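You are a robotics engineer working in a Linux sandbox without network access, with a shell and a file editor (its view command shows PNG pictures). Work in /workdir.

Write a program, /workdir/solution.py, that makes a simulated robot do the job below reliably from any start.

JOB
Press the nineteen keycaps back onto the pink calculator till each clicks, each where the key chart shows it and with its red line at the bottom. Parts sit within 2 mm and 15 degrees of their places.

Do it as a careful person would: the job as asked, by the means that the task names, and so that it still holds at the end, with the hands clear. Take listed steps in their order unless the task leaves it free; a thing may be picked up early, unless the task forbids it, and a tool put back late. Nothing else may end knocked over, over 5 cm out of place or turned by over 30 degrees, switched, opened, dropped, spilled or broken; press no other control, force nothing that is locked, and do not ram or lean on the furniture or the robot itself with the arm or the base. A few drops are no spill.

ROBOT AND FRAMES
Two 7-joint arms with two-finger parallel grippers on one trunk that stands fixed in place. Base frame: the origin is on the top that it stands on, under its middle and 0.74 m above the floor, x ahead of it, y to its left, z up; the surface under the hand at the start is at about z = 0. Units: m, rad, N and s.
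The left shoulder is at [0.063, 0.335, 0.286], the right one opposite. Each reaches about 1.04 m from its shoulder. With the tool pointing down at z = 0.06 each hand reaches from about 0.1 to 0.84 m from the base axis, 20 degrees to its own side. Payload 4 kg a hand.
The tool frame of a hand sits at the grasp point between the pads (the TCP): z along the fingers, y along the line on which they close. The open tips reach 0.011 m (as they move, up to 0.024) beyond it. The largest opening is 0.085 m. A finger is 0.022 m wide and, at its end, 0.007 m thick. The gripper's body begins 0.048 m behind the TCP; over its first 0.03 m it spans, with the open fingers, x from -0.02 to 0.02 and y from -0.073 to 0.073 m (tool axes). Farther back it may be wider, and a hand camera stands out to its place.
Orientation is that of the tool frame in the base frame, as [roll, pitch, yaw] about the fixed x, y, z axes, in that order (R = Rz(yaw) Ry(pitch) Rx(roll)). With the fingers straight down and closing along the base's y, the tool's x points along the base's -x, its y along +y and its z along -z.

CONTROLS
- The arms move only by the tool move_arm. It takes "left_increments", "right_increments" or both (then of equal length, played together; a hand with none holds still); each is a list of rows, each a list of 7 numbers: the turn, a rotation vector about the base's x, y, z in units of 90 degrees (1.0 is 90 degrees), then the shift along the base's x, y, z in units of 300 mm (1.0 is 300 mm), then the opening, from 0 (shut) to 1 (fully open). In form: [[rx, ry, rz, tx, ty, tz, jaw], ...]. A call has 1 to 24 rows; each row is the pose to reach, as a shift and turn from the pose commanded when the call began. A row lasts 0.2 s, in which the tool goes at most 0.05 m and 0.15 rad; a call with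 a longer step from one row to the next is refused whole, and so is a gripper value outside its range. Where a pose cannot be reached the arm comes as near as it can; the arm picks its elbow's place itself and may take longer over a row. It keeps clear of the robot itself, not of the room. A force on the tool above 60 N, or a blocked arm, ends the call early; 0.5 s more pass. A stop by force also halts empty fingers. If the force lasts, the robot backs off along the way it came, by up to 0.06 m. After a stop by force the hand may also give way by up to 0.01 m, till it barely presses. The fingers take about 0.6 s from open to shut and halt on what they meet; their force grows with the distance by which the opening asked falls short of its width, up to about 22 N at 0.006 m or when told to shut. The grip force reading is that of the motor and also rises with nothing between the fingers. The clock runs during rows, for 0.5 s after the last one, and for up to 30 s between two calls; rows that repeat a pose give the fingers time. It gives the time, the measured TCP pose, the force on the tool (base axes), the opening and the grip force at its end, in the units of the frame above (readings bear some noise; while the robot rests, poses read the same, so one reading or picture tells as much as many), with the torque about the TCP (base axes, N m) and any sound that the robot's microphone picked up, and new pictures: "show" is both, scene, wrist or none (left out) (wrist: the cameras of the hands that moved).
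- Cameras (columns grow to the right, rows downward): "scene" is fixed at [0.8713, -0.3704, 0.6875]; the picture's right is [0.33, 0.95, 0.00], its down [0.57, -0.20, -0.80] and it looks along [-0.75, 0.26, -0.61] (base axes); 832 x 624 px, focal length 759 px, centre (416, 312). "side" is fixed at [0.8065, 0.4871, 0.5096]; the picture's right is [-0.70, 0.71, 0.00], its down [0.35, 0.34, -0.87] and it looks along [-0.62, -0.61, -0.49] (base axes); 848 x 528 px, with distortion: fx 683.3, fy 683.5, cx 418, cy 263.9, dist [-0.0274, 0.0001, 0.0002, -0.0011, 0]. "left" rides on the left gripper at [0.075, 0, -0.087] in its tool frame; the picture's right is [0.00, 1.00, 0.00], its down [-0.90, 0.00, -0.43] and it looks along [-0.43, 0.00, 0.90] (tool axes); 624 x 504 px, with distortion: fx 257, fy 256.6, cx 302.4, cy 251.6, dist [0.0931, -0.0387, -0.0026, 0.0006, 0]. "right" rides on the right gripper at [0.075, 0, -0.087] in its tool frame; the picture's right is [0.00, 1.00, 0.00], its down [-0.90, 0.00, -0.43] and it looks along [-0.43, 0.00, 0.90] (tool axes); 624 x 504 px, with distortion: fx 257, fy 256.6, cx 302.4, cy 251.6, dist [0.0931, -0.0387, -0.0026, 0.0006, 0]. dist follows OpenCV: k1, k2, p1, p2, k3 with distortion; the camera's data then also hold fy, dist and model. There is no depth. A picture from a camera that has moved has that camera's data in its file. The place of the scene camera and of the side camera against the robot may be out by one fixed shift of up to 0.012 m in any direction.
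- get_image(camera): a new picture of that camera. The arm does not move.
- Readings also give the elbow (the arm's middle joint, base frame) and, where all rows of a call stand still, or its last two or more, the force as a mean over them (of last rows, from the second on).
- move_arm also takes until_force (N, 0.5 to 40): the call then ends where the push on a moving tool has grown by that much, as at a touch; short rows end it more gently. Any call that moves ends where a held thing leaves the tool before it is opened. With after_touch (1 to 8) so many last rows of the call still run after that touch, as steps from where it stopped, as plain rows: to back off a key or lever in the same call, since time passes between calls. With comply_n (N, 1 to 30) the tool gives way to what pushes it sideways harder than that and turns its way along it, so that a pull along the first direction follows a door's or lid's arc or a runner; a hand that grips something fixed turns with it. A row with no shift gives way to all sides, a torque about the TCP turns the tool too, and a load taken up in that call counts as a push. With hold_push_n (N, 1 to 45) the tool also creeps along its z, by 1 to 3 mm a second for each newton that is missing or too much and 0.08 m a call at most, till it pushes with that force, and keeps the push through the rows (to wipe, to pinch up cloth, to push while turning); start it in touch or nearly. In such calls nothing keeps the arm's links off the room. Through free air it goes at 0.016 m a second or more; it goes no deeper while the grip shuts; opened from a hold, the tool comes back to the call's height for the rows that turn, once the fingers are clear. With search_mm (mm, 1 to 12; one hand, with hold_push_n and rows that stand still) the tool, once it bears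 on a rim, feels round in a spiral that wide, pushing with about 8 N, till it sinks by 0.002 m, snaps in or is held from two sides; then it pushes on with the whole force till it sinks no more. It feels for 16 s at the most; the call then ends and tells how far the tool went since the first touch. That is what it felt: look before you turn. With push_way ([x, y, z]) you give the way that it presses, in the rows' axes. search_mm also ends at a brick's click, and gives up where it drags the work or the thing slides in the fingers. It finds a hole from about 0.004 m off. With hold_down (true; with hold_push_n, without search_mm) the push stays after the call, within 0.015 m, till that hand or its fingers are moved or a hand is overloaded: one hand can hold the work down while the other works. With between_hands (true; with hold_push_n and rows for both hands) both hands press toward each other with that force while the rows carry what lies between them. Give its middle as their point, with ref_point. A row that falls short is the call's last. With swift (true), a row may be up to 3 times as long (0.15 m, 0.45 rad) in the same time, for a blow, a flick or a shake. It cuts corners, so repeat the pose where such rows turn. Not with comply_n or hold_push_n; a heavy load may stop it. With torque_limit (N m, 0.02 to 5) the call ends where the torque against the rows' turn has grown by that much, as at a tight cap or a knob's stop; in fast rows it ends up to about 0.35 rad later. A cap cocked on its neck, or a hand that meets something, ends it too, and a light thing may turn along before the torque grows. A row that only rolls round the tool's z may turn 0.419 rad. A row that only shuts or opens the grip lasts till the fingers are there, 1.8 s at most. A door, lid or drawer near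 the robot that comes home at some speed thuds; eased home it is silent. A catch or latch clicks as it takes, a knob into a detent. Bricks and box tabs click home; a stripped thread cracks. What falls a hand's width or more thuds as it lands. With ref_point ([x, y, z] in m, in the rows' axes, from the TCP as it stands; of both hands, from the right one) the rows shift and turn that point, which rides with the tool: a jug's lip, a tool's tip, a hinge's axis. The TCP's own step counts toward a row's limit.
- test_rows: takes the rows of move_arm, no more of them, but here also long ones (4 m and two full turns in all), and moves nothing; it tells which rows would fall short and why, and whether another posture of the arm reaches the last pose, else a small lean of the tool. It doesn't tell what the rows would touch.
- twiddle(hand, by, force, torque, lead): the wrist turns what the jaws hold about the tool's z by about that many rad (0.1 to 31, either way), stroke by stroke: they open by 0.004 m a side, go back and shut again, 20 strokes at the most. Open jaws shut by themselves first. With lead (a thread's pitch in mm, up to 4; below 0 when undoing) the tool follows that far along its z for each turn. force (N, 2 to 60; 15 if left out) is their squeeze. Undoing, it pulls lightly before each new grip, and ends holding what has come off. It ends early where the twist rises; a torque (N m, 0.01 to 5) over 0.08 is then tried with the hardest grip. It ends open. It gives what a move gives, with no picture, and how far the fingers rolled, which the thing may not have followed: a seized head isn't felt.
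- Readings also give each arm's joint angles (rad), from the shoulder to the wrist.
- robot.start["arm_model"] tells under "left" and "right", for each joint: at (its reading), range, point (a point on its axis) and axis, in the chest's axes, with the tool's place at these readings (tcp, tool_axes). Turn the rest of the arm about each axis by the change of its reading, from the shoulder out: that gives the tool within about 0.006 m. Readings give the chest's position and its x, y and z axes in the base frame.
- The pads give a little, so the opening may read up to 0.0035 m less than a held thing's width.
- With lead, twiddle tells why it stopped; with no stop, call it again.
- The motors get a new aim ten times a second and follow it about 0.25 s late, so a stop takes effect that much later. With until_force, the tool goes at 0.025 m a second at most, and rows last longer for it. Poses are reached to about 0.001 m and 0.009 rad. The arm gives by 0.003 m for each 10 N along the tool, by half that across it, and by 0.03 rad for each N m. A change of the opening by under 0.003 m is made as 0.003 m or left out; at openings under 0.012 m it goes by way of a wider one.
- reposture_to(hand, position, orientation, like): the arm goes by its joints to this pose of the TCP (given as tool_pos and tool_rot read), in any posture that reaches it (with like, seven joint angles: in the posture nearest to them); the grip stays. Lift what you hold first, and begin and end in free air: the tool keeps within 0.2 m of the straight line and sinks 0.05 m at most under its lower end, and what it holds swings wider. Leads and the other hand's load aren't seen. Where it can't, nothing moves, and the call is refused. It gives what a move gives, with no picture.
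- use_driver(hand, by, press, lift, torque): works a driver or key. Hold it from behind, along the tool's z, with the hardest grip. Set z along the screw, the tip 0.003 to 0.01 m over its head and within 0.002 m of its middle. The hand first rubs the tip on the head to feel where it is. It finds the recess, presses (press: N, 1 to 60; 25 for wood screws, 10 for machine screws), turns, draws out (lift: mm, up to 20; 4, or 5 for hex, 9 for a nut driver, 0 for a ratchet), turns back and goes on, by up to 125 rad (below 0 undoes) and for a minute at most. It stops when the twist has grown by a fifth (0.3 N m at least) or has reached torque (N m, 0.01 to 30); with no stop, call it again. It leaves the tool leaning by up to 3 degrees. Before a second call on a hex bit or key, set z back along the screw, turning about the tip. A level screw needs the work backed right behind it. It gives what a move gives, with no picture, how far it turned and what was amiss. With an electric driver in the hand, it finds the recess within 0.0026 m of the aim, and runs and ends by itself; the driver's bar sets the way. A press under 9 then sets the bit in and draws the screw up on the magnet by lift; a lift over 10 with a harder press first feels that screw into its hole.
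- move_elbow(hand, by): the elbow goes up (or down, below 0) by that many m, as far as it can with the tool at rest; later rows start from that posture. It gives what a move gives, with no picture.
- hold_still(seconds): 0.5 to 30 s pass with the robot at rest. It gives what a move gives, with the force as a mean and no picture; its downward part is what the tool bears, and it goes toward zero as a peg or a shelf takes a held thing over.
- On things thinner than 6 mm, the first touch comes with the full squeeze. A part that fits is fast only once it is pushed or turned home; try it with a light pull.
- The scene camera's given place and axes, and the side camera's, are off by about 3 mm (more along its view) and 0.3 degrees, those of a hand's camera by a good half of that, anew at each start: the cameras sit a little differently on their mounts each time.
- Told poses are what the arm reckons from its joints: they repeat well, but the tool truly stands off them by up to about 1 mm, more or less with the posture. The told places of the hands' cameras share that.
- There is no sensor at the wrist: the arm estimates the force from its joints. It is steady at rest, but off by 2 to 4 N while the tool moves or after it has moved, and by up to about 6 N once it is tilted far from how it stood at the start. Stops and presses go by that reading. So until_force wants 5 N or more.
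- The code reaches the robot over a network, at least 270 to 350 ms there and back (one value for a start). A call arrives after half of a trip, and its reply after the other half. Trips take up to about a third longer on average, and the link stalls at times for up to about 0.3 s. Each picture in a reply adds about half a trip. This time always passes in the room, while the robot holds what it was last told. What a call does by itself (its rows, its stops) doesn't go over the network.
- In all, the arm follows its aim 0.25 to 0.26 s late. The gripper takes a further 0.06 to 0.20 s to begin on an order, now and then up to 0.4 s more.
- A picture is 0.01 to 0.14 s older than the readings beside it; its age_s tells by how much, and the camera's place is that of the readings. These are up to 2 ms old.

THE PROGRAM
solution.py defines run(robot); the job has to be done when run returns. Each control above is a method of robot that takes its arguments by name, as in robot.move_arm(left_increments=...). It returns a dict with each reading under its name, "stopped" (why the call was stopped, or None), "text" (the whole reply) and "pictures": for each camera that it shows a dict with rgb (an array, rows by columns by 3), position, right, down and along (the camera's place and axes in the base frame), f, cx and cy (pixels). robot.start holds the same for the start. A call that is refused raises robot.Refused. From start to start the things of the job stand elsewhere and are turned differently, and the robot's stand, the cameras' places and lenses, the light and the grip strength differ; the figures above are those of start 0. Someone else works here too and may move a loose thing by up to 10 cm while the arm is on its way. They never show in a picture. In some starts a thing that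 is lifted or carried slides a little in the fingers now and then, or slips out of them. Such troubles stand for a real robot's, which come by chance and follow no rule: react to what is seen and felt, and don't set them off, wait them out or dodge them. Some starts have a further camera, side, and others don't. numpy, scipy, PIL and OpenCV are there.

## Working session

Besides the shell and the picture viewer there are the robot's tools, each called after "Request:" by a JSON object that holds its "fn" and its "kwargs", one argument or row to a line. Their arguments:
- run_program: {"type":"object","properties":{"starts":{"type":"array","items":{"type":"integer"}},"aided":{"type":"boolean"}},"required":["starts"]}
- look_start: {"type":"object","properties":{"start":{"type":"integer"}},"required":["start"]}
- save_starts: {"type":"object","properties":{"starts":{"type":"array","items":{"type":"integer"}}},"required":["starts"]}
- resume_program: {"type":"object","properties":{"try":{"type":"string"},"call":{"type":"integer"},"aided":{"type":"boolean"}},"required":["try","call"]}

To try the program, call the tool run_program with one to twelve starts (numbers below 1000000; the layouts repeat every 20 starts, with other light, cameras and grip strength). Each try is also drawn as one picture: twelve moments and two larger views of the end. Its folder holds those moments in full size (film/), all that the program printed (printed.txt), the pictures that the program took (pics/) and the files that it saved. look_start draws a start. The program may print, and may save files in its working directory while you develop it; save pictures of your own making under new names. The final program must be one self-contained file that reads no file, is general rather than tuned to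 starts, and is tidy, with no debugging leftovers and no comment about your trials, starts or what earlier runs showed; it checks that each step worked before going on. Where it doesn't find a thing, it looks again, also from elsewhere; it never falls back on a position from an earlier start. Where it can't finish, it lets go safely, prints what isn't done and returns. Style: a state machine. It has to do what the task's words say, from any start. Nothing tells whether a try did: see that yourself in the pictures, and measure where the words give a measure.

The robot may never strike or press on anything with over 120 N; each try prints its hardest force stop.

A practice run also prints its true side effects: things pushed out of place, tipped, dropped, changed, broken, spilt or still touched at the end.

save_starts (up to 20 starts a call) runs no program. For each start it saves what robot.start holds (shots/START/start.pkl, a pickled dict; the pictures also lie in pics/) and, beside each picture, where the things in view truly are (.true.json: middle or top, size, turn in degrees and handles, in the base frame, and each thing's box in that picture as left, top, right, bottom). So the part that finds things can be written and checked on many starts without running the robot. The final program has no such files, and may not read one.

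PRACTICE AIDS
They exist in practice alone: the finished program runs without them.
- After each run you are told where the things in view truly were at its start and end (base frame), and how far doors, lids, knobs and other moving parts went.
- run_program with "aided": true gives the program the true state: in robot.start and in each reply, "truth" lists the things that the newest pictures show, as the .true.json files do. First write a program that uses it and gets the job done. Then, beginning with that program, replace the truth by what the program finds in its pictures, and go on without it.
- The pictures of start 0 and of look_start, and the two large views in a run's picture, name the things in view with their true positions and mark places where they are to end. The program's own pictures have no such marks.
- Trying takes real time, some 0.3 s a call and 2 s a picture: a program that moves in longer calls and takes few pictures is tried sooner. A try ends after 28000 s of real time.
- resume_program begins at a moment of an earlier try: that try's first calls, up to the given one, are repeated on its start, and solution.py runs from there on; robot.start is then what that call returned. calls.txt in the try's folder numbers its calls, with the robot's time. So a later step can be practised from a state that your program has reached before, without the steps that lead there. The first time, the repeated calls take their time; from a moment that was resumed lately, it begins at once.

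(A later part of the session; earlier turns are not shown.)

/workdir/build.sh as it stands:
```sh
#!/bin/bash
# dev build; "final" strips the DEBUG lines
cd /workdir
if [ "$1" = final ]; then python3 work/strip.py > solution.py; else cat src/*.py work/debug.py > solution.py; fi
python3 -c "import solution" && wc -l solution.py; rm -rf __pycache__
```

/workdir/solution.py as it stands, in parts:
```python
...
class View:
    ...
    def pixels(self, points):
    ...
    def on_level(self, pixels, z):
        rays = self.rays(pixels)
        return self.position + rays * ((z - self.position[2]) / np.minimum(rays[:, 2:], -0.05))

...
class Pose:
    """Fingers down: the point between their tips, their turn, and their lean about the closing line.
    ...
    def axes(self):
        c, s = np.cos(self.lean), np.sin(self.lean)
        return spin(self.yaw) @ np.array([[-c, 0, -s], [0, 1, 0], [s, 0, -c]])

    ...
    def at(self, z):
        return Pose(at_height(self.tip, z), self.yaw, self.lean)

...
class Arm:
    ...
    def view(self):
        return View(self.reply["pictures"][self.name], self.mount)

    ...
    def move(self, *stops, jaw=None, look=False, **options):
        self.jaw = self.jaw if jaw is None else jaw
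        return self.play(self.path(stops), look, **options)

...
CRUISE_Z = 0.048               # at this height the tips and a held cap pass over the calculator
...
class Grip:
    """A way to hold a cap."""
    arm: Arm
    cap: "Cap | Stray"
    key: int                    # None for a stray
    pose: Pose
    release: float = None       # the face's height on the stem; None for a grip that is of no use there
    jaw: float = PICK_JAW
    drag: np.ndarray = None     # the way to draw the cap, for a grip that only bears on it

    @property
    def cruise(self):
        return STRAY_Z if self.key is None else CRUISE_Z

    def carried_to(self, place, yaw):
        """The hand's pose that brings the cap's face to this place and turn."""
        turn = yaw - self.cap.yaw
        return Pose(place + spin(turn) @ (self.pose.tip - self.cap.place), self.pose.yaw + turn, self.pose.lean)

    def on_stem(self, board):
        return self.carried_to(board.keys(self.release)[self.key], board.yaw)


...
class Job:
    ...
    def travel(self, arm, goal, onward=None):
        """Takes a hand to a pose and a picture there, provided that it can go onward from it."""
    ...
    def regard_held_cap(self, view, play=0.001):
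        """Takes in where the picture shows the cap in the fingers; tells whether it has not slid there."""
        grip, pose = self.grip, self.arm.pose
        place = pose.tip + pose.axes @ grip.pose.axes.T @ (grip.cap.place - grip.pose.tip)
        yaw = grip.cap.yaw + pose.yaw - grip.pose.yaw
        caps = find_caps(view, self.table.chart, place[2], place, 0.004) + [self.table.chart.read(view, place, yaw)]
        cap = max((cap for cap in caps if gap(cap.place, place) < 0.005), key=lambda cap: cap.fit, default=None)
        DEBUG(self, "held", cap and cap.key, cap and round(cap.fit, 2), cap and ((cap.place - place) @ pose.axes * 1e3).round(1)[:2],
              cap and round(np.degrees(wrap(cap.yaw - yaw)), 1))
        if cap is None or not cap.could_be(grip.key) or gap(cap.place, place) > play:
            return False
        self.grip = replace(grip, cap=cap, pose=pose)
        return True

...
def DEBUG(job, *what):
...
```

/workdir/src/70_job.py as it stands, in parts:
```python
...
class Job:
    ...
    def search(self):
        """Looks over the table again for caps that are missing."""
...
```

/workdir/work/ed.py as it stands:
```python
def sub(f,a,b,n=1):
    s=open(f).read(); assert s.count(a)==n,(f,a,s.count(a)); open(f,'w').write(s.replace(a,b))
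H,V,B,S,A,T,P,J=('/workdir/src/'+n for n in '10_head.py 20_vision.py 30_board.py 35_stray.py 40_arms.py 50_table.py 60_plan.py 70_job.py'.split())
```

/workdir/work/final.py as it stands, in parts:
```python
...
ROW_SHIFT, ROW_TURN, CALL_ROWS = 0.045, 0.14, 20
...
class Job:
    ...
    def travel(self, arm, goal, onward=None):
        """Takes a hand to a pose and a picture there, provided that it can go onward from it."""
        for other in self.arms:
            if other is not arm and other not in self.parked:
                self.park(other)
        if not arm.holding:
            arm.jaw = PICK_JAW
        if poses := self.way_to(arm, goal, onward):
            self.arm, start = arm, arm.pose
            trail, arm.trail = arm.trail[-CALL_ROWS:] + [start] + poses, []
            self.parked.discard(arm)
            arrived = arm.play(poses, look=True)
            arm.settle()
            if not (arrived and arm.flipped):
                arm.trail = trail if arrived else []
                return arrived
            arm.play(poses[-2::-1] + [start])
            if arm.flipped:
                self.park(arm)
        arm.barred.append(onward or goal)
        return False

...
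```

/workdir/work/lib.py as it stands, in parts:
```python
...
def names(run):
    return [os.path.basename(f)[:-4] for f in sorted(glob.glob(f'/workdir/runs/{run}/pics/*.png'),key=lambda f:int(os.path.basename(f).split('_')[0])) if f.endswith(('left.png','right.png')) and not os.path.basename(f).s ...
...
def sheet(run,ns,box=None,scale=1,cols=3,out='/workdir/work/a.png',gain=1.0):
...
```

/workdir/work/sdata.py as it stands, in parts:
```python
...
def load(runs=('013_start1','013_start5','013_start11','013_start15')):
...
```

```bash
cd /workdir; grep -E "held|set_down|shut" runs/034_start96/debug.txt | grep -E "key (4|9) " | sed -E 's/ +/ /g; s/q7 \S+ //' | cut -c1-120; grep -B1 -E "line_up>|set_down \|" runs/034_start{70,92,99,102}/debug.txt | grep held | sed -E 's/ +/ /g; s/q7 \S+ //; s/runs.034_//; s/.debug.txt//' | cut -c1-120; grep -m3 -A1 "row 1: the arm would meet" runs/033_start70/debug.txt | cut -c1-150 | tail -3; grep -m2 "barred r" runs/033_start70/debug.txt | cut -c1-120; grep "barred" runs/033_start70/debug.txt | awk '$1>440' | head -3 | cut -c1-130
```

```text
 122.8 l shut 19.9 | #26 [ 352.8 -138.4 3. ] tw5.21 ln0.00 op19.9 key 4 D 17 3 
 122.8 l held 4 0.92 [0.1 0.3] -0.5 | #26 [ 352.8 -138.4 3. ] tw5.21 ln0.00 op19.9 key 4 D 16 3 
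 133.8 l held 4 0.98 [ 0.9 -0.6] 0.7 | #27 [285.8 -62.6 47.1] tw0.83 ln0.01 op19.9 key 4 D 16 3 
 133.8 l set_down | #27 [285.8 -62.6 47.1] tw0.83 ln0.01 op19.9 key 4 D 16 3 
 158.7 l shut 19.9 | #31 [ 276.7 -154.5 3.2] tw5.35 ln0.00 op19.9 key 4 D 17 3 
 158.7 l held 4 0.95 [-0.2 0.1] 0.2 | #31 [ 276.7 -154.5 3.2] tw5.35 ln0.00 op19.9 key 4 D 16 3 
 168.5 l held 4 0.98 [ 1.3 -0.5] -0.1 | #32 [285.6 -61.7 47.2] tw0.82 ln0.00 op19.9 key 4 D 16 3 
 168.5 l set_down | #32 [285.6 -61.7 47.2] tw0.82 ln0.00 op19.9 key 4 D 16 3 
 292.3 l shut 19.6 | #56 [367.2 112.5 3.4] tw1.68 ln-0.00 op19.6 key 9 D 13 7 
 292.3 l held 9 0.96 [-0.5 0.2] -0.1 | #56 [367.2 112.5 3.4] tw1.68 ln-0.00 op19.6 key 9 D 12 7 
 301.1 l held 9 0.97 [-1.3 -0.6] -0.2 | #57 [259.3 -62.1 47.8] tw5.67 ln-0.00 op19.6 key 9 D 12 7 
 301.1 l set_down | #57 [259.3 -62.1 47.8] tw5.67 ln-0.00 op19.6 key 9 D 12 7 
 325.1 l shut 19.6 | #61 [ 205.7 -144.5 3.8] tw2.33 ln-0.00 op19.6 key 9 D 13 7 
 325.1 l held 9 0.96 [-0.3 0.4] -0.3 | #61 [ 205.7 -144.5 3.8] tw2.33 ln-0.00 op19.6 key 9 D 12 7 
 333.9 l held 9 0.96 [-1.7 -0.9] 0.4 | #62 [258.8 -63. 48. ] tw5.68 ln-0.00 op19.6 key 9 D 12 7 
 333.9 l set_down | #62 [258.8 -63. 48. ] tw5.68 ln-0.00 op19.6 key 9 D 12 7 
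 358.4 l shut 19.6 | #66 [ 204.4 -143.5 3.5] tw1.55 ln0.00 op19.6 key 9 D 13 7 
 358.4 l held 9 0.98 [ 0. -0.2] -0.4 | #66 [ 204.4 -143.5 3.5] tw1.55 ln0.00 op19.6 key 9 D 12 7 
 367.1 l held 9 0.98 [-1.1 0.2] -0.0 | #67 [259.7 -63.2 48. ] tw4.89 ln-0.00 op19.6 key 9 D 12 7 
 367.1 l set_down | #67 [259.7 -63.2 48. ] tw4.89 ln-0.00 op19.6 key 9 D 12 7 
 393.6 l shut 19.6 | #71 [ 278.4 -155.6 3.2] tw3.52 ln-0.00 op19.6 key 4 D 13 7 
 393.6 l held 4 0.97 [0.3 0.4] 0.3 | #71 [ 278.4 -155.6 3.2] tw3.52 ln-0.00 op19.6 key 4 D 12 7 
 399.0 l held 4 0.94 [-1. -0.9] 0.8 | #72 [284. -62.7 48. ] tw5.29 ln0.00 op19.6 key 4 D 12 7 
 399.0 l set_down | #72 [284. -62.7 48. ] tw5.29 ln0.00 op19.6 key 4 D 12 7 
 445.1 l shut 19.9 | #81 [ 279.8 -153.7 3.4] tw2.99 ln0.00 op19.9 key 4 D 12 8 
 445.1 l held 4 0.97 [0.1 0.5] 0.9 | #81 [ 279.8 -153.7 3.4] tw2.99 ln0.00 op19.9 key 4 D 11 8 
 450.6 l held 4 0.97 [-1. -0.7] -0.3 | #82 [279.5 -64.9 48.1] tw4.74 ln-0.00 op19.9 key 4 D 11 8 
 450.6 l set_down | #82 [279.5 -64.9 48.1] tw4.74 ln-0.00 op19.9 key 4 D 11 8 
 471.5 l shut 19.9 | #86 [ 204.4 -144. 3.9] tw3.64 ln-0.00 op19.9 key 9 D 12 8 
 471.5 l held 9 0.97 [-0.3 0.5] -0.0 | #86 [ 204.4 -144. 3.9] tw3.64 ln-0.00 op19.9 key 9 D 11 8 
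 478.1 l held 9 0.98 [ 0. -0.9] 0.3 | #87 [259.1 -64.9 48.6] tw0.72 ln-0.01 op19.9 key 9 D 11 8 
 481.9 l held 9 0.98 [ 0.1 -0. ] -0.2 | #88 [258.9 -63.4 26.4] tw0.70 ln-0.01 op19.9 key 9 D 11 8 
 519.2 r shut 19.9 | #94 [ 276.8 -154.7 3.4] tw3.76 ln-0.00 op19.9 key 4 D 11 9 
 519.2 r held 4 0.96 [-0.2 0.3] 0.7 | #94 [ 276.8 -154.7 3.4] tw3.76 ln-0.00 op19.9 key 4 D 10 9 
 520.5 r set_down | #94 [ 276.6 -154.8 47.4] tw3.76 ln0.00 op19.9 key 4 D 10 9 
 537.9 r shut 19.6 | #98 [ 277.2 -155.6 3.3] tw4.02 ln0.00 op19.6 key 4 D 11 9 
 537.9 r held 4 0.96 [-0.6 0.2] 0.5 | #98 [ 277.2 -155.6 3.3] tw4.02 ln0.00 op19.6 key 4 D 10 9 
 543.3 r held 4 0.99 [ 0.7 -0.2] -0.6 | #99 [285.6 -61.7 47.7] tw5.66 ln0.00 op19.6 key 4 D 10 9 
 546.9 r held 4 0.98 [0.1 0. ] -0.1 | #100 [286.2 -61.4 26.1] tw5.67 ln0.00 op19.6 key 4 D 10 9 
start70- 180.0 l held 13 0.98 [ 1.1 -0.2] 0.2 | #37 [129.3 20.7 47.6] tw0.92 ln-0.00 op19.8 key 13 D 15 4 
start70- 367.4 r held 15 0.97 [ 1.4 -0.1] -2.1 | #70 [101. 99.5 47.8] tw2.22 ln-0.00 op19.5 key 15 D 10 9 
start92- 479.8 r held 14 0.98 [1. 0.4] -0.1 | #94 [245.5 -82.7 48.6] tw4.25 ln-0.00 op19.5 key 14 S 4 15 
start99- 211.9 l held 10 0.96 [2.3 1. ] -0.3 | #47 [162.2 71.3 47.9] tw4.76 ln-0.00 op19.6 key 10 D 12 7 
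start99- 403.5 r held 7 0.96 [ 1.8 -0.4] 0.2 | #86 [202.5 25.5 48.5] tw5.50 ln0.00 op19.6 key 7 D 6 13 
start99- 591.6 l held 8 0.97 [1.1 0.9] 0.3 | #120 [205. 3. 48.] tw5.20 ln-0.01 op20.0 key 8 S 1 18 
start99- 818.9 l held 16 0.97 [0.5 1.1] 0.4 | #157 [142.1 44.6 48.4] tw4.55 ln0.01 op20.0 key 16 S 0 19 
start102- 380.2 r held 13 0.94 [1.1 0.1] -0.2 | #79 [159.6 -3.4 48.2] tw3.19 ln0.00 op19.5 key 13 D 8 11 
start102- 632.9 l held 8 0.98 [ 1. -0.6] 0.4 | #125 [185.8 -5.5 48.2] tw4.60 ln-0.00 op20.0 key 8 S 1 18 
   0.0 - test row 1: the arm would meet the other arm; short by 0.035 m and 0.0 rad; another posture of the arm reaches the  |
   0.0 - test row 1: the arm would meet the other arm; short by 0.036 m and 0.0 rad; another posture of the arm reaches the  |
 427.1 r barred right [ 0.158 -0.022  0.048] 3.68 0.0030000038047993775 | #82 [173.2 322.9  47. ] tw1.48 q7 -1.91 ln0.00 op19.5 key 19 D 7 12   
 427.1 r barred right [ 0.158 -0.022  0.048] 3.68 0.0030000038047993775 | #82 [173.2 322.9  47. ] tw1.48 q7 -1.91 ln0.00
 427.1 r barred right [0.191 0.212 0.048] 1.54 0.0030000038047993775 | #82 [173.2 322.9  47. ] tw1.48 q7 -1.91 ln0.00 op
 483.4 r barred right [0.279 0.209 0.048] 1.43 0.0 | #83 [173.9 323.2  48.8] tw1.48 q7 -1.90 ln0.00 op25.0 key 10 S 8 12   
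 483.4 r barred right [0.279 0.209 0.048] 1.95 0.0 | #83 [173.9 323.2  48.8] tw1.48 q7 -1.90 ln0.00 op25.0 key 10 S 8 12   
 483.4 r barred right [0.279 0.209 0.048] 0.9 0.0 | #83 [173.9 323.2  48.8] tw1.48 q7 -1.90 ln0.00 op25.0 key 10 S 8 12   
```

```bash
cd /workdir/work; grep -n "def sheet" -A22 lib.py; sed -n 1,140p ../src/20_vision.py
```

```text
46:def sheet(run,ns,box=None,scale=1,cols=3,out='/workdir/work/a.png',gain=1.0):
47-    ims=[]
48-    for n in ns:
49-        if isinstance(n,int): n=names(run)[n-1]
50-        im=cv2.imread(f'/workdir/runs/{run}/pics/{n}.png')
51-        if box: im=im[box[1]:box[3],box[0]:box[2]]
52-        im=cv2.resize((im*gain).clip(0,255).astype('u1'),None,fx=scale,fy=scale,interpolation=cv2.INTER_CUBIC)
53-        cv2.putText(im,n,(3,14),0,0.5,(0,0,255),1); ims.append(im)
54-    while len(ims)%cols: ims.append(ims[0]*0)
55-    cv2.imwrite(out,np.vstack([np.hstack(ims[i:i+cols]) for i in range(0,len(ims),cols)]))
# ---------------------------------------------------------------------------------------------
# Pictures
# ---------------------------------------------------------------------------------------------

class View:
    """One picture of a hand camera; mount corrects the camera's told place and axes."""

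    def __init__(self, picture, mount=np.zeros(6)):
        self.picture = picture
        self.rgb = np.asarray(picture["rgb"], np.float32)
        self.focal = np.array([picture["f"], picture.get("fy", picture["f"])], float)
        self.centre = np.array([picture["cx"], picture["cy"]], float)
        self.dist = np.array(picture.get("dist", np.zeros(5)), float)
        self.finger_row = self.centre[1] + 0.12 * self.focal[1]
        self.remount(mount)

    def remount(self, mount):
        axes = np.array([self.picture[k] for k in ("right", "down", "along")], float)
        self.position = np.array(self.picture["position"], float) + mount[:3] @ axes
        self.axes = Rotation.from_rotvec(mount[3:]).as_matrix() @ axes

    def pixels(self, points):
        local = (np.asarray(points) - self.position) @ self.axes.T
        depth = np.maximum(local[..., 2], 1e-3)
        x, y = local[..., 0] / depth, local[..., 1] / depth
        k1, k2, p1, p2, k3 = self.dist
        r2 = np.minimum(x * x + y * y, 2.6)
        radial = 1 + r2 * (k1 + r2 * (k2 + r2 * k3))
        u = x * radial + 2 * p1 * x * y + p2 * (r2 + 2 * x * x)
        v = y * radial + 2 * p2 * x * y + p1 * (r2 + 2 * y * y)
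        return np.stack([u, v], -1) * self.focal + self.centre

    def rays(self, pixels):
        flat = (np.asarray(pixels, float).reshape(-1, 1, 2) - self.centre) / self.focal
        flat = cv2.undistortPointsIter(flat, np.eye(3), self.dist, None, None, (3, 20, 1e-8))
        return np.c_[flat.reshape(-1, 2), np.ones(len(flat))] @ self.axes

    def on_level(self, pixels, z):
        rays = self.rays(pixels)
        return self.position + rays * ((z - self.position[2]) / np.minimum(rays[:, 2:], -0.05))

    def colours(self, points):
        """The colours at a two-dimensional array of points."""
        uv = self.pixels(points).astype(np.float32)
        return cv2.remap(self.rgb, uv[..., 0], uv[..., 1], cv2.INTER_CUBIC,
                         borderMode=cv2.BORDER_REPLICATE).clip(0, 255)

    def shows(self, points, border=0.0):
        """Whether the points lie in the picture, clear of fingers that are at most half open."""
        uv = self.pixels(points)
        aside, below = np.moveaxis((uv - self.centre) / self.focal, -1, 0)
        fingers = np.interp(np.abs(aside) - border / self.focal[0], [0.29, 0.44, 1.2], [0.05, 0.28, 0.7])
        return ((uv[..., 0] > border) & (uv[..., 0] < self.rgb.shape[1] - 1 - border)
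                & (uv[..., 1] > border) & (below < fingers - border / self.focal[1]))

    def detail(self, point):
        """Pixels a metre on a level surface at the point, along its most shortened direction."""
        uv = self.pixels(point + np.array([[0, 0, 0], [1e-3, 0, 0], [0, 1e-3, 0]]))
        return float(np.linalg.svd((uv[1:] - uv[0]) / 1e-3, compute_uv=False)[1])

    def level_grid(self, z, step, reach=0.33):
        """A grid of points on a level plane, covering the near part of the picture."""
        height, width = self.rgb.shape[:2]
        outline = self.on_level([(u, v) for u in (0, width / 2, width) for v in (0, 0.8 * height)], z)
        low = np.maximum(outline.min(0), self.position - reach)
        high = np.minimum(outline.max(0), self.position + reach)
        x, y = np.meshgrid(np.arange(low[0], high[0], step), np.arange(low[1], high[1], step), indexing="ij")
        return np.stack([x, y, np.full_like(x, z)], -1)


def tints(rgb):
    """Redness and yellowness; a colour cast only shifts them."""
    log = np.log(rgb + 15.0)
    return log[..., 0] - log[..., 1], log[..., 1] - log[..., 2]


def disc(size):
    return cv2.getStructuringElement(cv2.MORPH_ELLIPSE, (size, size))


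def peaks(score, size, floor):
    """Indices of the local maxima above a floor, strongest first."""
    found = np.argwhere((score >= cv2.dilate(score, np.ones((size, size), np.uint8))) & (score > floor))
    return found[np.argsort(-score[found[:, 0], found[:, 1]])]


def ring_kernel(step, within, beside):
    """A filter that gives the mean over one band of radii less the mean over others."""
    n = int(max(high for _, high in [within, *beside]) / step) + 1
    r = np.hypot(*np.mgrid[-n:n + 1, -n:n + 1]) * step

    def band(low, high):
        weight = np.clip((r - low) / step + 0.5, 0, 1) * np.clip((high - r) / step + 0.5, 0, 1)
        return weight / weight.sum()
    return (band(*within) - sum(band(*b) for b in beside) / len(beside)).astype(np.float32)


# ---------------------------------------------------------------------------------------------
# The faces of the caps, and the chart that shows them
# ---------------------------------------------------------------------------------------------

FACE_STEP = 0.0003
FACE_UP, FACE_LEFT = np.mgrid[30:-31:-1, 30:-31:-1] * FACE_STEP
FACE_DISC = np.hypot(FACE_UP, FACE_LEFT) < 0.0075


def face_points(middle, up, left):
    return middle + FACE_UP[..., None] * up + FACE_LEFT[..., None] * left


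def face_ink(rgb, blur):
    """The dark print and the red print of a face, against the ground colour round them."""
    rgb = cv2.GaussianBlur(rgb, (0, 0), blur / FACE_STEP)
    inside = rgb * (np.hypot(FACE_UP, FACE_LEFT) < 0.0078)[..., None]
    ground = cv2.morphologyEx(np.pad(inside, ((8, 8), (8, 8), (0, 0))), cv2.MORPH_CLOSE, disc(17))[8:-8, 8:-8]
    share = rgb / (ground + 1.0)
    return np.stack([1 - share[..., 0], share[..., 0] - share[..., 1]], -1) * [1.0, 1.3]


def zero_mean(ink):
    inside = ink[FACE_DISC]
    return (inside - inside.mean(0)).ravel()


@dataclass
class Cap:
    """A cap seen face up: the middle of its face, the way its print reads, and which key it is."""
    place: np.ndarray
    yaw: float
    fits: np.ndarray            # likeness to each key of the chart, up to 1
    detail: float
    normal = UP

    @property
    def middle(self):
        return self.place - CAP_HEIGHT / 2 * UP

    @property
    def key(self):
        return int(self.fits.argmax())
```

```bash
cd /workdir/work; python3 -c "
from lib import *
sheet('034_start96',[31,32,61,62,71,72],(240,220,370,330),3,2)"; sed -n 140,262p ../src/20_vision.py
```

```text
        return int(self.fits.argmax())

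    @property
    def fit(self):
        return float(self.fits.max())

    @property
    def sure(self):
        return self.detail > 950 and self.fit > 0.9 and self.fit - np.sort(self.fits)[-2] > 0.02

    def could_be(self, key):
        return self.fits[key] > max(0.8, self.fit - 0.025)


class Chart:
    """The key chart: where it stands, and the face that belongs at each place of the keyboard."""

    def __init__(self, view, origin, axes, cells):
        self.origin, self.axes = origin, axes       # axes: up the sheet, to its left, out of it
        self.whole = len(cells) == KEYS
        self.detail = view.detail(origin)
        self.banks = {}
        self.faces = []
        if self.whole:
            up, left = axes[0] * CHART_SCALE, axes[1] * CHART_SCALE
            self.faces = [view.colours(face_points(line + LINE_DROP * up, up, left)) for line in cells]

    def bank(self, detail):
        """For each key, its face at this sharpness and how it changes with a shift or a turn."""
        level = int(np.clip(round(4e3 / detail), 1, 6))
        if level not in self.banks:
            bases = []
            for face in self.faces:
                ink = face_ink(face, 0.00025 + 0.00012 * level)
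                d_up, d_left = (-g / FACE_STEP for g in np.gradient(ink, axis=(0, 1)))
                d_turn = d_left * FACE_UP[..., None] - d_up * FACE_LEFT[..., None]
                bases.append(np.stack([zero_mean(a) for a in (ink, -d_up, -d_left, -d_turn)], 1))
            bases = np.array(bases)
            self.banks[level] = bases, np.linalg.pinv(bases)
        return self.banks[level]

    def read(self, view, place, yaw):
        """Fits the faces of the chart to a level cap near this place and turn."""
        place, detail = np.array(place, float), view.detail(place)
        bases, inverses = self.bank(detail)
        for _ in range(7):
            up, left = heading(yaw), heading(yaw + np.pi / 2)
            ink = zero_mean(face_ink(view.colours(face_points(place, up, left)), 0.0003))
            weights = inverses @ ink
            fits = np.linalg.norm(np.einsum("knj,kj->kn", bases, weights), axis=1) / (np.linalg.norm(ink) + 1e-9)
            fits[weights[:, 0] <= 0.1] = 0.0
            gain, *move = weights[fits.argmax()]
            move = np.clip(np.array(move) / max(gain, 0.1), [-8e-4, -8e-4, -0.15], [8e-4, 8e-4, 0.15])
            place, yaw = place + move[0] * up + move[1] * left, wrap(yaw + move[2])
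            if np.hypot(move[0], move[1]) < 3e-5 and abs(move[2]) < 0.005:
                break
        return Cap(place, yaw, fits, detail)


def find_red_lines(view, z):
    """Middles and directions of short red lines, as if they lay on a level plane."""
    step = 0.0007
    grid = view.level_grid(z, step)
    red, yellow = tints(cv2.GaussianBlur(view.colours(grid), (0, 0), 0.8))
    red = cv2.morphologyEx(red - 0.5 * np.maximum(yellow - np.median(yellow), 0), cv2.MORPH_TOPHAT,
                           np.ones((13, 13), np.uint8))
    strong = (red > 0.1) & (red > 0.45 * cv2.dilate(red, np.ones((9, 9), np.uint8)))
    count, labels, stats, _ = cv2.connectedComponentsWithStats(strong.astype(np.uint8))
    lines = []
    for i in range(1, count):
        left, top, width, height, area = stats[i]
        if not 20 < area < 160:
            continue
        box = np.s_[top:top + height, left:left + width]
        points, weights = grid[box][labels[box] == i], red[box][labels[box] == i]
        middle = weights @ points / weights.sum()
        spread, directions = np.linalg.eigh(np.cov(points[:, :2].T))
        if spread[1] > 3 * spread[0] and 0.0018 < np.sqrt(spread[1]) < 0.0045 and view.shows(middle, 6):
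            lines.append((middle, np.append(directions[:, 1], 0.0)))
    return lines


def grow_lattice(points, seed, along):
    """The points that form a lattice of about the chart's pitch with the seed, by (row, column)."""
    cells = {(0, 0): seed}
    for cell, way in (((0, 1), along), ((1, 0), np.cross(along, UP))):
        offsets = points - points[seed]
        misses = np.linalg.norm(offsets - CHART_PITCH * way, axis=1)
        if misses.min() > 0.35 * CHART_PITCH:
            return cells
        cells[cell] = int(misses.argmin())
    while True:
        known = np.array([(*cell, 1) for cell in cells], float)
        found = {}
        for cell in {(r + a, c + b) for r, c in cells for a, b in ((0, 1), (1, 0), (0, -1), (-1, 0))} - set(cells):
            near = 1 / (0.5 + np.linalg.norm(known[:, :2] - cell, axis=1))[:, None] ** 2
            model = np.linalg.lstsq(known * near, points[list(cells.values())] * near, rcond=None)[0]
            misses = np.linalg.norm(points - np.array([*cell, 1]) @ model, axis=1)
            if misses.min() < 0.17 * CHART_PITCH and misses.argmin() not in cells.values():
                found[cell] = int(misses.argmin())
        if not found:
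            return cells
        cells.update(found)


def find_chart(view):
    """The chart from the lattice of its red lines; it may be seen only in part."""
    lines = find_red_lines(view, 0.025)
    points = np.array([middle for middle, _ in lines])
    cells = max((grow_lattice(points, i, along) for i, (_, along) in enumerate(lines)), key=len, default={})
    index = np.array(list(cells), float).reshape(-1, 2)
    if len(cells) < 8 or np.ptp(index, axis=0).min() < 1:
        return None
    index -= (index.max(0) + index.min(0)) / 2
    sheet = np.c_[-index * CHART_PITCH, np.zeros(len(index))]
    seen = view.pixels(points[list(cells.values())])
    start = np.linalg.lstsq(np.c_[sheet[:, :2], np.ones(len(sheet))], points[list(cells.values())], rcond=None)[0]
    level = spin(np.arctan2(start[0, 1], start[0, 0]))

    def pose(x):
        return x[:3], (Rotation.from_rotvec(x[3:]).as_matrix() @ level).T

    def misses(x):
```

View /workdir/work/a.png

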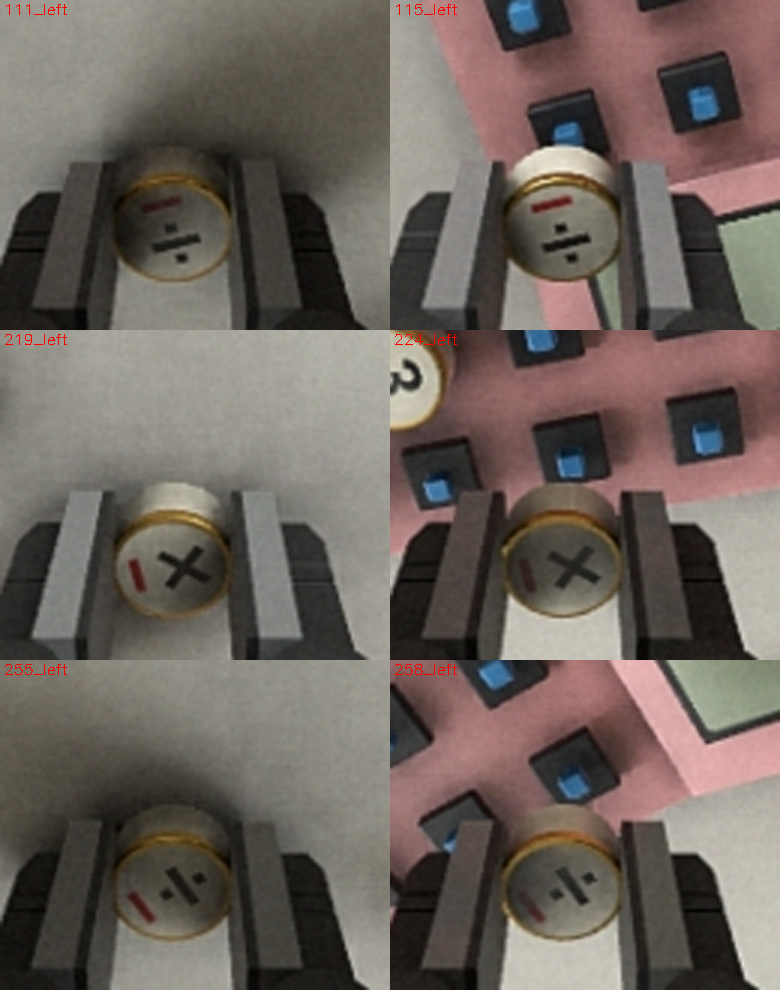

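```bash
cd /workdir/work; cat > t63.py <<'EOF'
from lib import *
import json,re,sys
run=sys.argv[1]
N=names(run)
rows=[]
for l in open(f'/workdir/runs/{run}/debug.txt'):
    w=l.split()
    if len(w)>3 and w[2]=='held' and 'None' not in l:
        m=re.search(r'#(\d+) \[(.*?)\]',l); n=int(m.group(1)); tip=np.array(m.group(2).split(),float)
        j=json.load(open(f'/workdir/runs/{run}/pics/{N[n-1]}.json'))
        ax=np.array([j[k] for k in('right','down','along')]); d=(tip-np.array(j['position'])*1e3)@ax.T
        rows.append((w[1],n,d,re.search(r'held \S+ \S+ (\[.*?\])',l).group(1),tip,re.search(r'tw\S+',l).group(0),j.get('age_s')))
for r in rows:
    if len(sys.argv)<3 or str(r[1]) in sys.argv[2:]: print(r[0],r[1],r[2].round(1),r[3],r[4],r[5],r[6])
for a in 'lr':
    D=np.array([r[2] for r in rows if r[0]==a])
    if len(D): print(a,D.mean(0).round(2),D.std(0).round(2))
EOF
python3 t63.py 034_start96 26 27 31 32 56 57 61 62 66 67 71 72 81 82; cat /workdir/runs/034_start96/pics/224_left.json
```

```text
l 26 [-1.000e-01  1.930e+01  1.331e+02] [0.1 0.3] [ 352.8 -138.4    3. ] tw5.21 0.088
l 27 [  0.5  20.  133.1] [ 0.9 -0.6] [285.8 -62.6  47.1] tw0.83 0.103
l 31 [  0.   18.8 132.7] [-0.2  0.1] [ 276.7 -154.5    3.2] tw5.35 0.107
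l 32 [  0.5  20.1 133.1] [ 1.3 -0.5] [285.6 -61.7  47.2] tw0.82 0.091
l 56 [ -0.2  20.4 133.3] [-0.5  0.2] [367.2 112.5   3.4] tw1.68 0.087
l 57 [  0.3  19.2 132.8] [-1.3 -0.6] [259.3 -62.1  47.8] tw5.67 0.085
l 61 [ -0.4  20.6 133. ] [-0.3  0.4] [ 205.7 -144.5    3.8] tw2.33 0.08
l 62 [  0.4  19.3 133.2] [-1.7 -0.9] [258.8 -63.   48. ] tw5.68 0.094
l 66 [  0.3  20.1 133. ] [ 0.  -0.2] [ 204.4 -143.5    3.5] tw1.55 0.097
l 67 [1.000e-01 1.910e+01 1.328e+02] [-1.1  0.2] [259.7 -63.2  48. ] tw4.89 0.104
l 71 [ -0.6  19.8 132.9] [0.3 0.4] [ 278.4 -155.6    3.2] tw3.52 0.1
l 72 [  0.3  19.  132.9] [-1.  -0.9] [284.  -62.7  48. ] tw5.29 0.107
l 81 [ -0.7  20.  132.9] [0.1 0.5] [ 279.8 -153.7    3.4] tw2.99 0.098
l 82 [ -0.   19.2 132.8] [-1.  -0.7] [279.5 -64.9  48.1] tw4.74 0.085
l [-1.0000e-02  1.9630e+01  1.3291e+02] [0.4  0.46 0.17]
r [9.0000e-02 1.9600e+01 1.3322e+02] [0.27 0.26 0.12]
{"position": [0.2692, 0.0114, 0.1596], "right": [0.9897, -0.1433, 0.0], "down": [-0.1292, -0.8916, 0.4339], "along": [-0.0621, -0.4295, -0.901], "f": 257.0, "cx": 302.4, "cy": 251.6, "fy": 256.6, "dist": [0.0931, -0.0387, -0.0026, 0.0006, 0], "model": "radial", "age_s": 0.094}
```

```bash
cd /workdir/work; cat > e72.py <<'EOF'
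from ed import *
sub(P,"""    drag: np.ndarray = None     # the way to draw the cap, for a grip that only bears on it
""","""    drag: np.ndarray = None     # the way to draw the cap, for a grip that only bears on it
    pixel: np.ndarray = None    # where the hand's camera last showed the face of the held cap
""")
sub(J,"""        place = pose.tip + pose.axes @ grip.pose.axes.T @ (grip.cap.place - grip.pose.tip)
""","""        pixel = view.pixels(grip.cap.place) if grip.pixel is None else grip.pixel
        place = view.on_level(pixel, grip.cap.place[2] + pose.tip[2] - grip.pose.tip[2])[0]
""")
sub(J,"self.grip = replace(grip, cap=cap, pose=pose)","self.grip = replace(grip, cap=cap, pose=pose, pixel=view.pixels(cap.place))")
EOF
PYTHONPATH=. python3 e72.py; cd ..; ./build.sh; cp solution.py work/solution_036.py; cat >> solution.py <<'EOF'


def _choose(self):
    right = self.arms[0]
    def pose(x, y, tw):
        return Pose(np.array([x, y, CRUISE_Z]), np.arctan2(y - right.shoulder[1], x - right.shoulder[0]) + tw)
    for x, y, tw in ((0.24, 0.03, 3.0), (0.174, 0.323, 1.48), (0.158, -0.022, 3.68), (0.174, 0.323, 1.48), (0.279, 0.209, 1.43)):
        DEBUG(self, "went", x, y, self.travel(right, pose(x, y, tw)))
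        if y > 0.3:
            right.move(right.pose.at(0.03))
            right.move(right.pose.at(CRUISE_Z))
    DEBUG(self, "went", self.travel(right, pose(0.174, 0.323, 1.48)))
    DEBUG(self, "went left", self.travel(self.arms[1], Pose(np.array([0.25, 0.0, 0.1]), 1.0)))
    return None
Job.choose = _choose
EOF
```

```text
1958 solution.py
```

Request:
{"fn": "run_program", "kwargs": {
  "starts": [70]
}}

```text
start 70: the program ran to its end; ended at 120 s after 74 calls; force stops 0; side effects: none; picture: runs/035_start70/film.png
truly, at the start (base frame, m): desk calculator middle [0.22, 0.033, 0.018], turned -90.0 degrees; keycap middle [0.287, -0.145, 0.006], turned -62.0 degrees; keycap middle [0.235, 0.149, 0.006], turned -130.0 degrees; keycap middle [0.191, 0.214, 0.006], turned -80.0 degrees; keycap middle [0.273, -0.096, 0.006], turned -93.0 degrees; keycap middle [0.157, 0.264, 0.006], turned -119.0 degrees; keycap middle [0.155, 0.155, 0.006], turned -106.0 degrees; keycap middle [0.232, 0.319, 0.006], turned 115.0 degrees; keycap middle [0.179, -0.136, 0.006], turned -61.0 degrees; keycap middle [0.29, 0.158, 0.006], turned -54.0 degrees; keycap middle [0.28, 0.209, 0.006], turned -85.0 degrees; keycap middle [0.23, 0.198, 0.006], turned -88.0 degrees; keycap middle [0.21, -0.198, 0.006], turned -70.0 degrees; keycap middle [0.318, 0.248, 0.006], turned 176.0 degrees; keycap middle [0.323, -0.215, 0.006], turned -90.0 degrees; keycap middle [0.224, -0.102, 0.006], turned -95.0 degrees
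truly, at the end (base frame, m): desk calculator middle [0.22, 0.033, 0.018], turned -90.0 degrees; keycap middle [0.287, -0.145, 0.006], turned -62.0 degrees; keycap middle [0.235, 0.149, 0.006], turned -130.0 degrees; keycap middle [0.191, 0.214, 0.006], turned -80.0 degrees; keycap middle [0.273, -0.096, 0.006], turned -93.0 degrees; keycap middle [0.157, 0.264, 0.006], turned -119.0 degrees; keycap middle [0.155, 0.155, 0.006], turned -106.0 degrees; keycap middle [0.232, 0.319, 0.006], turned 115.0 degrees; keycap middle [0.179, -0.136, 0.006], turned -61.0 degrees; keycap middle [0.29, 0.158, 0.006], turned -54.0 degrees; keycap middle [0.28, 0.209, 0.006], turned -85.0 degrees; keycap middle [0.23, 0.198, 0.006], turned -88.0 degrees; keycap middle [0.21, -0.198, 0.006], turned -70.0 degrees; keycap middle [0.318, 0.248, 0.006], turned 176.0 degrees; keycap middle [0.323, -0.215, 0.006], turned -90.0 degrees; keycap middle [0.224, -0.102, 0.006], turned -95.0 degrees
Not done: row 1, key 2.
Not done: row 1, key 3.
Not done: row 1, key 4.
Not done: row 1, key 5.
Not done: row 2, key 1.
Not done: row 2, key 2.
Not done: row 2, key 3.
Not done: row 2, key 4.
Not done: row 2, key 5.
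Not done: row 3, key 1.
Not done: row 3, key 2.
Not done: row 3, key 3.
Not done: row 3, key 4.
Not done: row 3, key 5.
Not done: row 4, key 1.
Not done: row 4, key 2.
Not done: row 4, key 3.
Not done: row 4, key 4.
Not done: row 4, key 5.
```

```bash
cd /workdir; cp work/solution_036.py solution.py; awk '/choose/{f=1} f' runs/035_start70/debug.txt | grep -v settle | sed -E 's/ +/ /g; s/q7 \S+ //' | cut -c1-130
```

```text
 48.4 l _choose | #11 [301.3 25.3 99.9] tw1.44 ln0.00 op29.4 18 1 
 65.1 r went 0.24 0.03 True | #12 [240.2 29.8 47.6] tw3.00 ln0.00 op30.4 18 1 
 0.0 - test row 14: the arm would meet the other arm; short by 0.004 m and 0.017 rad; another posture of the arm reaches t |
 0.0 - test row 13: the arm would meet the other arm; short by 0.018 m and 0.07 rad; another posture of the arm reaches th |
 70.3 r went 0.174 0.323 True | #13 [173.5 323.5 48.3] tw1.48 ln0.00 op30.4 18 1 
 0.0 - test row 2: the arm would meet the other arm; short by 0.083 m and 0.0 rad; another posture of the arm reaches the |
 0.0 - test row 2: the arm would meet the other arm; short by 0.076 m and 0.0 rad; another posture of the arm reaches the |
 78.9 r went 0.158 -0.022 True | #14 [158.1 -22.5 47.8] tw3.68 ln0.00 op30.4 18 1 
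 0.0 - test row 11: the arm would meet the other arm; short by 0.026 m and 0.07 rad; another posture of the arm reaches th |
 0.0 - test row 10: the arm would meet the other arm; short by 0.023 m and 0.14 rad; another posture of the arm reaches th |
 84.6 r went 0.174 0.323 True | #15 [173.9 323.7 47.3] tw1.48 ln-0.00 op30.4 18 1 
 0.0 - test row 1: the arm would meet the other arm; short by 0.004 m and 0.0 rad; another posture of the arm reaches the |
 0.0 - test row 2: the arm would meet the other arm; short by 0.028 m and 0.0 rad; another posture of the arm reaches the |
 90.2 r went 0.279 0.209 True | #16 [279.3 208.7 48.2] tw1.43 ln-0.00 op30.4 18 1 
 0.0 - test row 9: the arm would meet the other arm; short by 0.005 m and 0.0 rad; another posture of the arm reaches the |
 0.0 - test row 8: the arm would meet the other arm; short by 0.016 m and 0.035 rad; another posture of the arm reaches th |
 93.7 r went True | #17 [173.9 323.2 47.2] tw1.48 ln0.00 op30.4 18 1 
 0.0 - test row 2: the arm would meet the other arm; short by 0.043 m and 0.0 rad; another posture of the arm reaches the |
 0.0 - test row 2: the arm would meet the other arm; short by 0.067 m and 0.0 rad; another posture of the arm reaches the |
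 0.0 - test row 2: the arm would meet the other arm; short by 0.037 m and 0.0 rad; another posture of the arm reaches the |
 0.0 - test row 1: the arm would meet the other arm; short by 0.041 m and 0.0 rad; another posture of the arm reaches the |
 0.0 - test row 1: the arm would meet the other arm; short by 0.038 m and 0.0 rad; another posture of the arm reaches the |
 0.0 - test row 1: the arm would meet the other arm; short by 0.038 m and 0.0 rad; another posture of the arm reaches the |
 0.0 - test row 1: the arm would meet the other arm; short by 0.041 m and 0.0 rad; no clear posture reaches the last pose |
 97.1 r back_out 25 | #17 [173.4 323.4 84.7] tw1.48 ln0.00 op30.4 18 1 SHORT 
 114.1 l went left True | #18 [2.502e+02 1.000e-01 9.970e+01] tw2.06 ln0.00 op29.4 18 1 
```

```bash
cd /workdir/work; cat > e73.py <<'EOF'
from ed import *
sub(J,"trail, arm.trail = arm.trail[-CALL_ROWS:] + [start] + poses, []","trail, arm.trail = arm.trail[-CALL_ROWS:] + [start], []")
sub(J,"""                arm.trail = trail if arrived else []
""","""                nearest = np.argmin([np.linalg.norm(pose.tip - arm.pose.tip) for pose in poses])
                arm.trail = trail + poses[:nearest + 1]
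""")
EOF
PYTHONPATH=. python3 e73.py; cd ..; ./build.sh; cp solution.py work/solution_036.py; python3 work/strip.py > work/final.py; python3 work/lint.py; awk 'length>120' work/final.py; grep -n "cost" src/20_vision.py src/30_board.py src/35_stray.py | head -5
```

```text
1959 solution.py
unused top run
unused local find_standing cost
undefined set()
src/20_vision.py:267:               for tilt in (-0.35, 0.35)), key=lambda result: result.cost)
src/30_board.py:163:    costs = np.zeros((len(drops), size[1], size[0]), np.float32)
src/30_board.py:164:    for cost, drop in zip(costs, drops):
src/30_board.py:168:            cost += cv2.blur(cv2.absdiff(moved, images[0]).sum(-1), (7, 7)) / (len(views) - 1)
src/30_board.py:169:    best, lowest = costs.argmin(0), costs.min(0)
```

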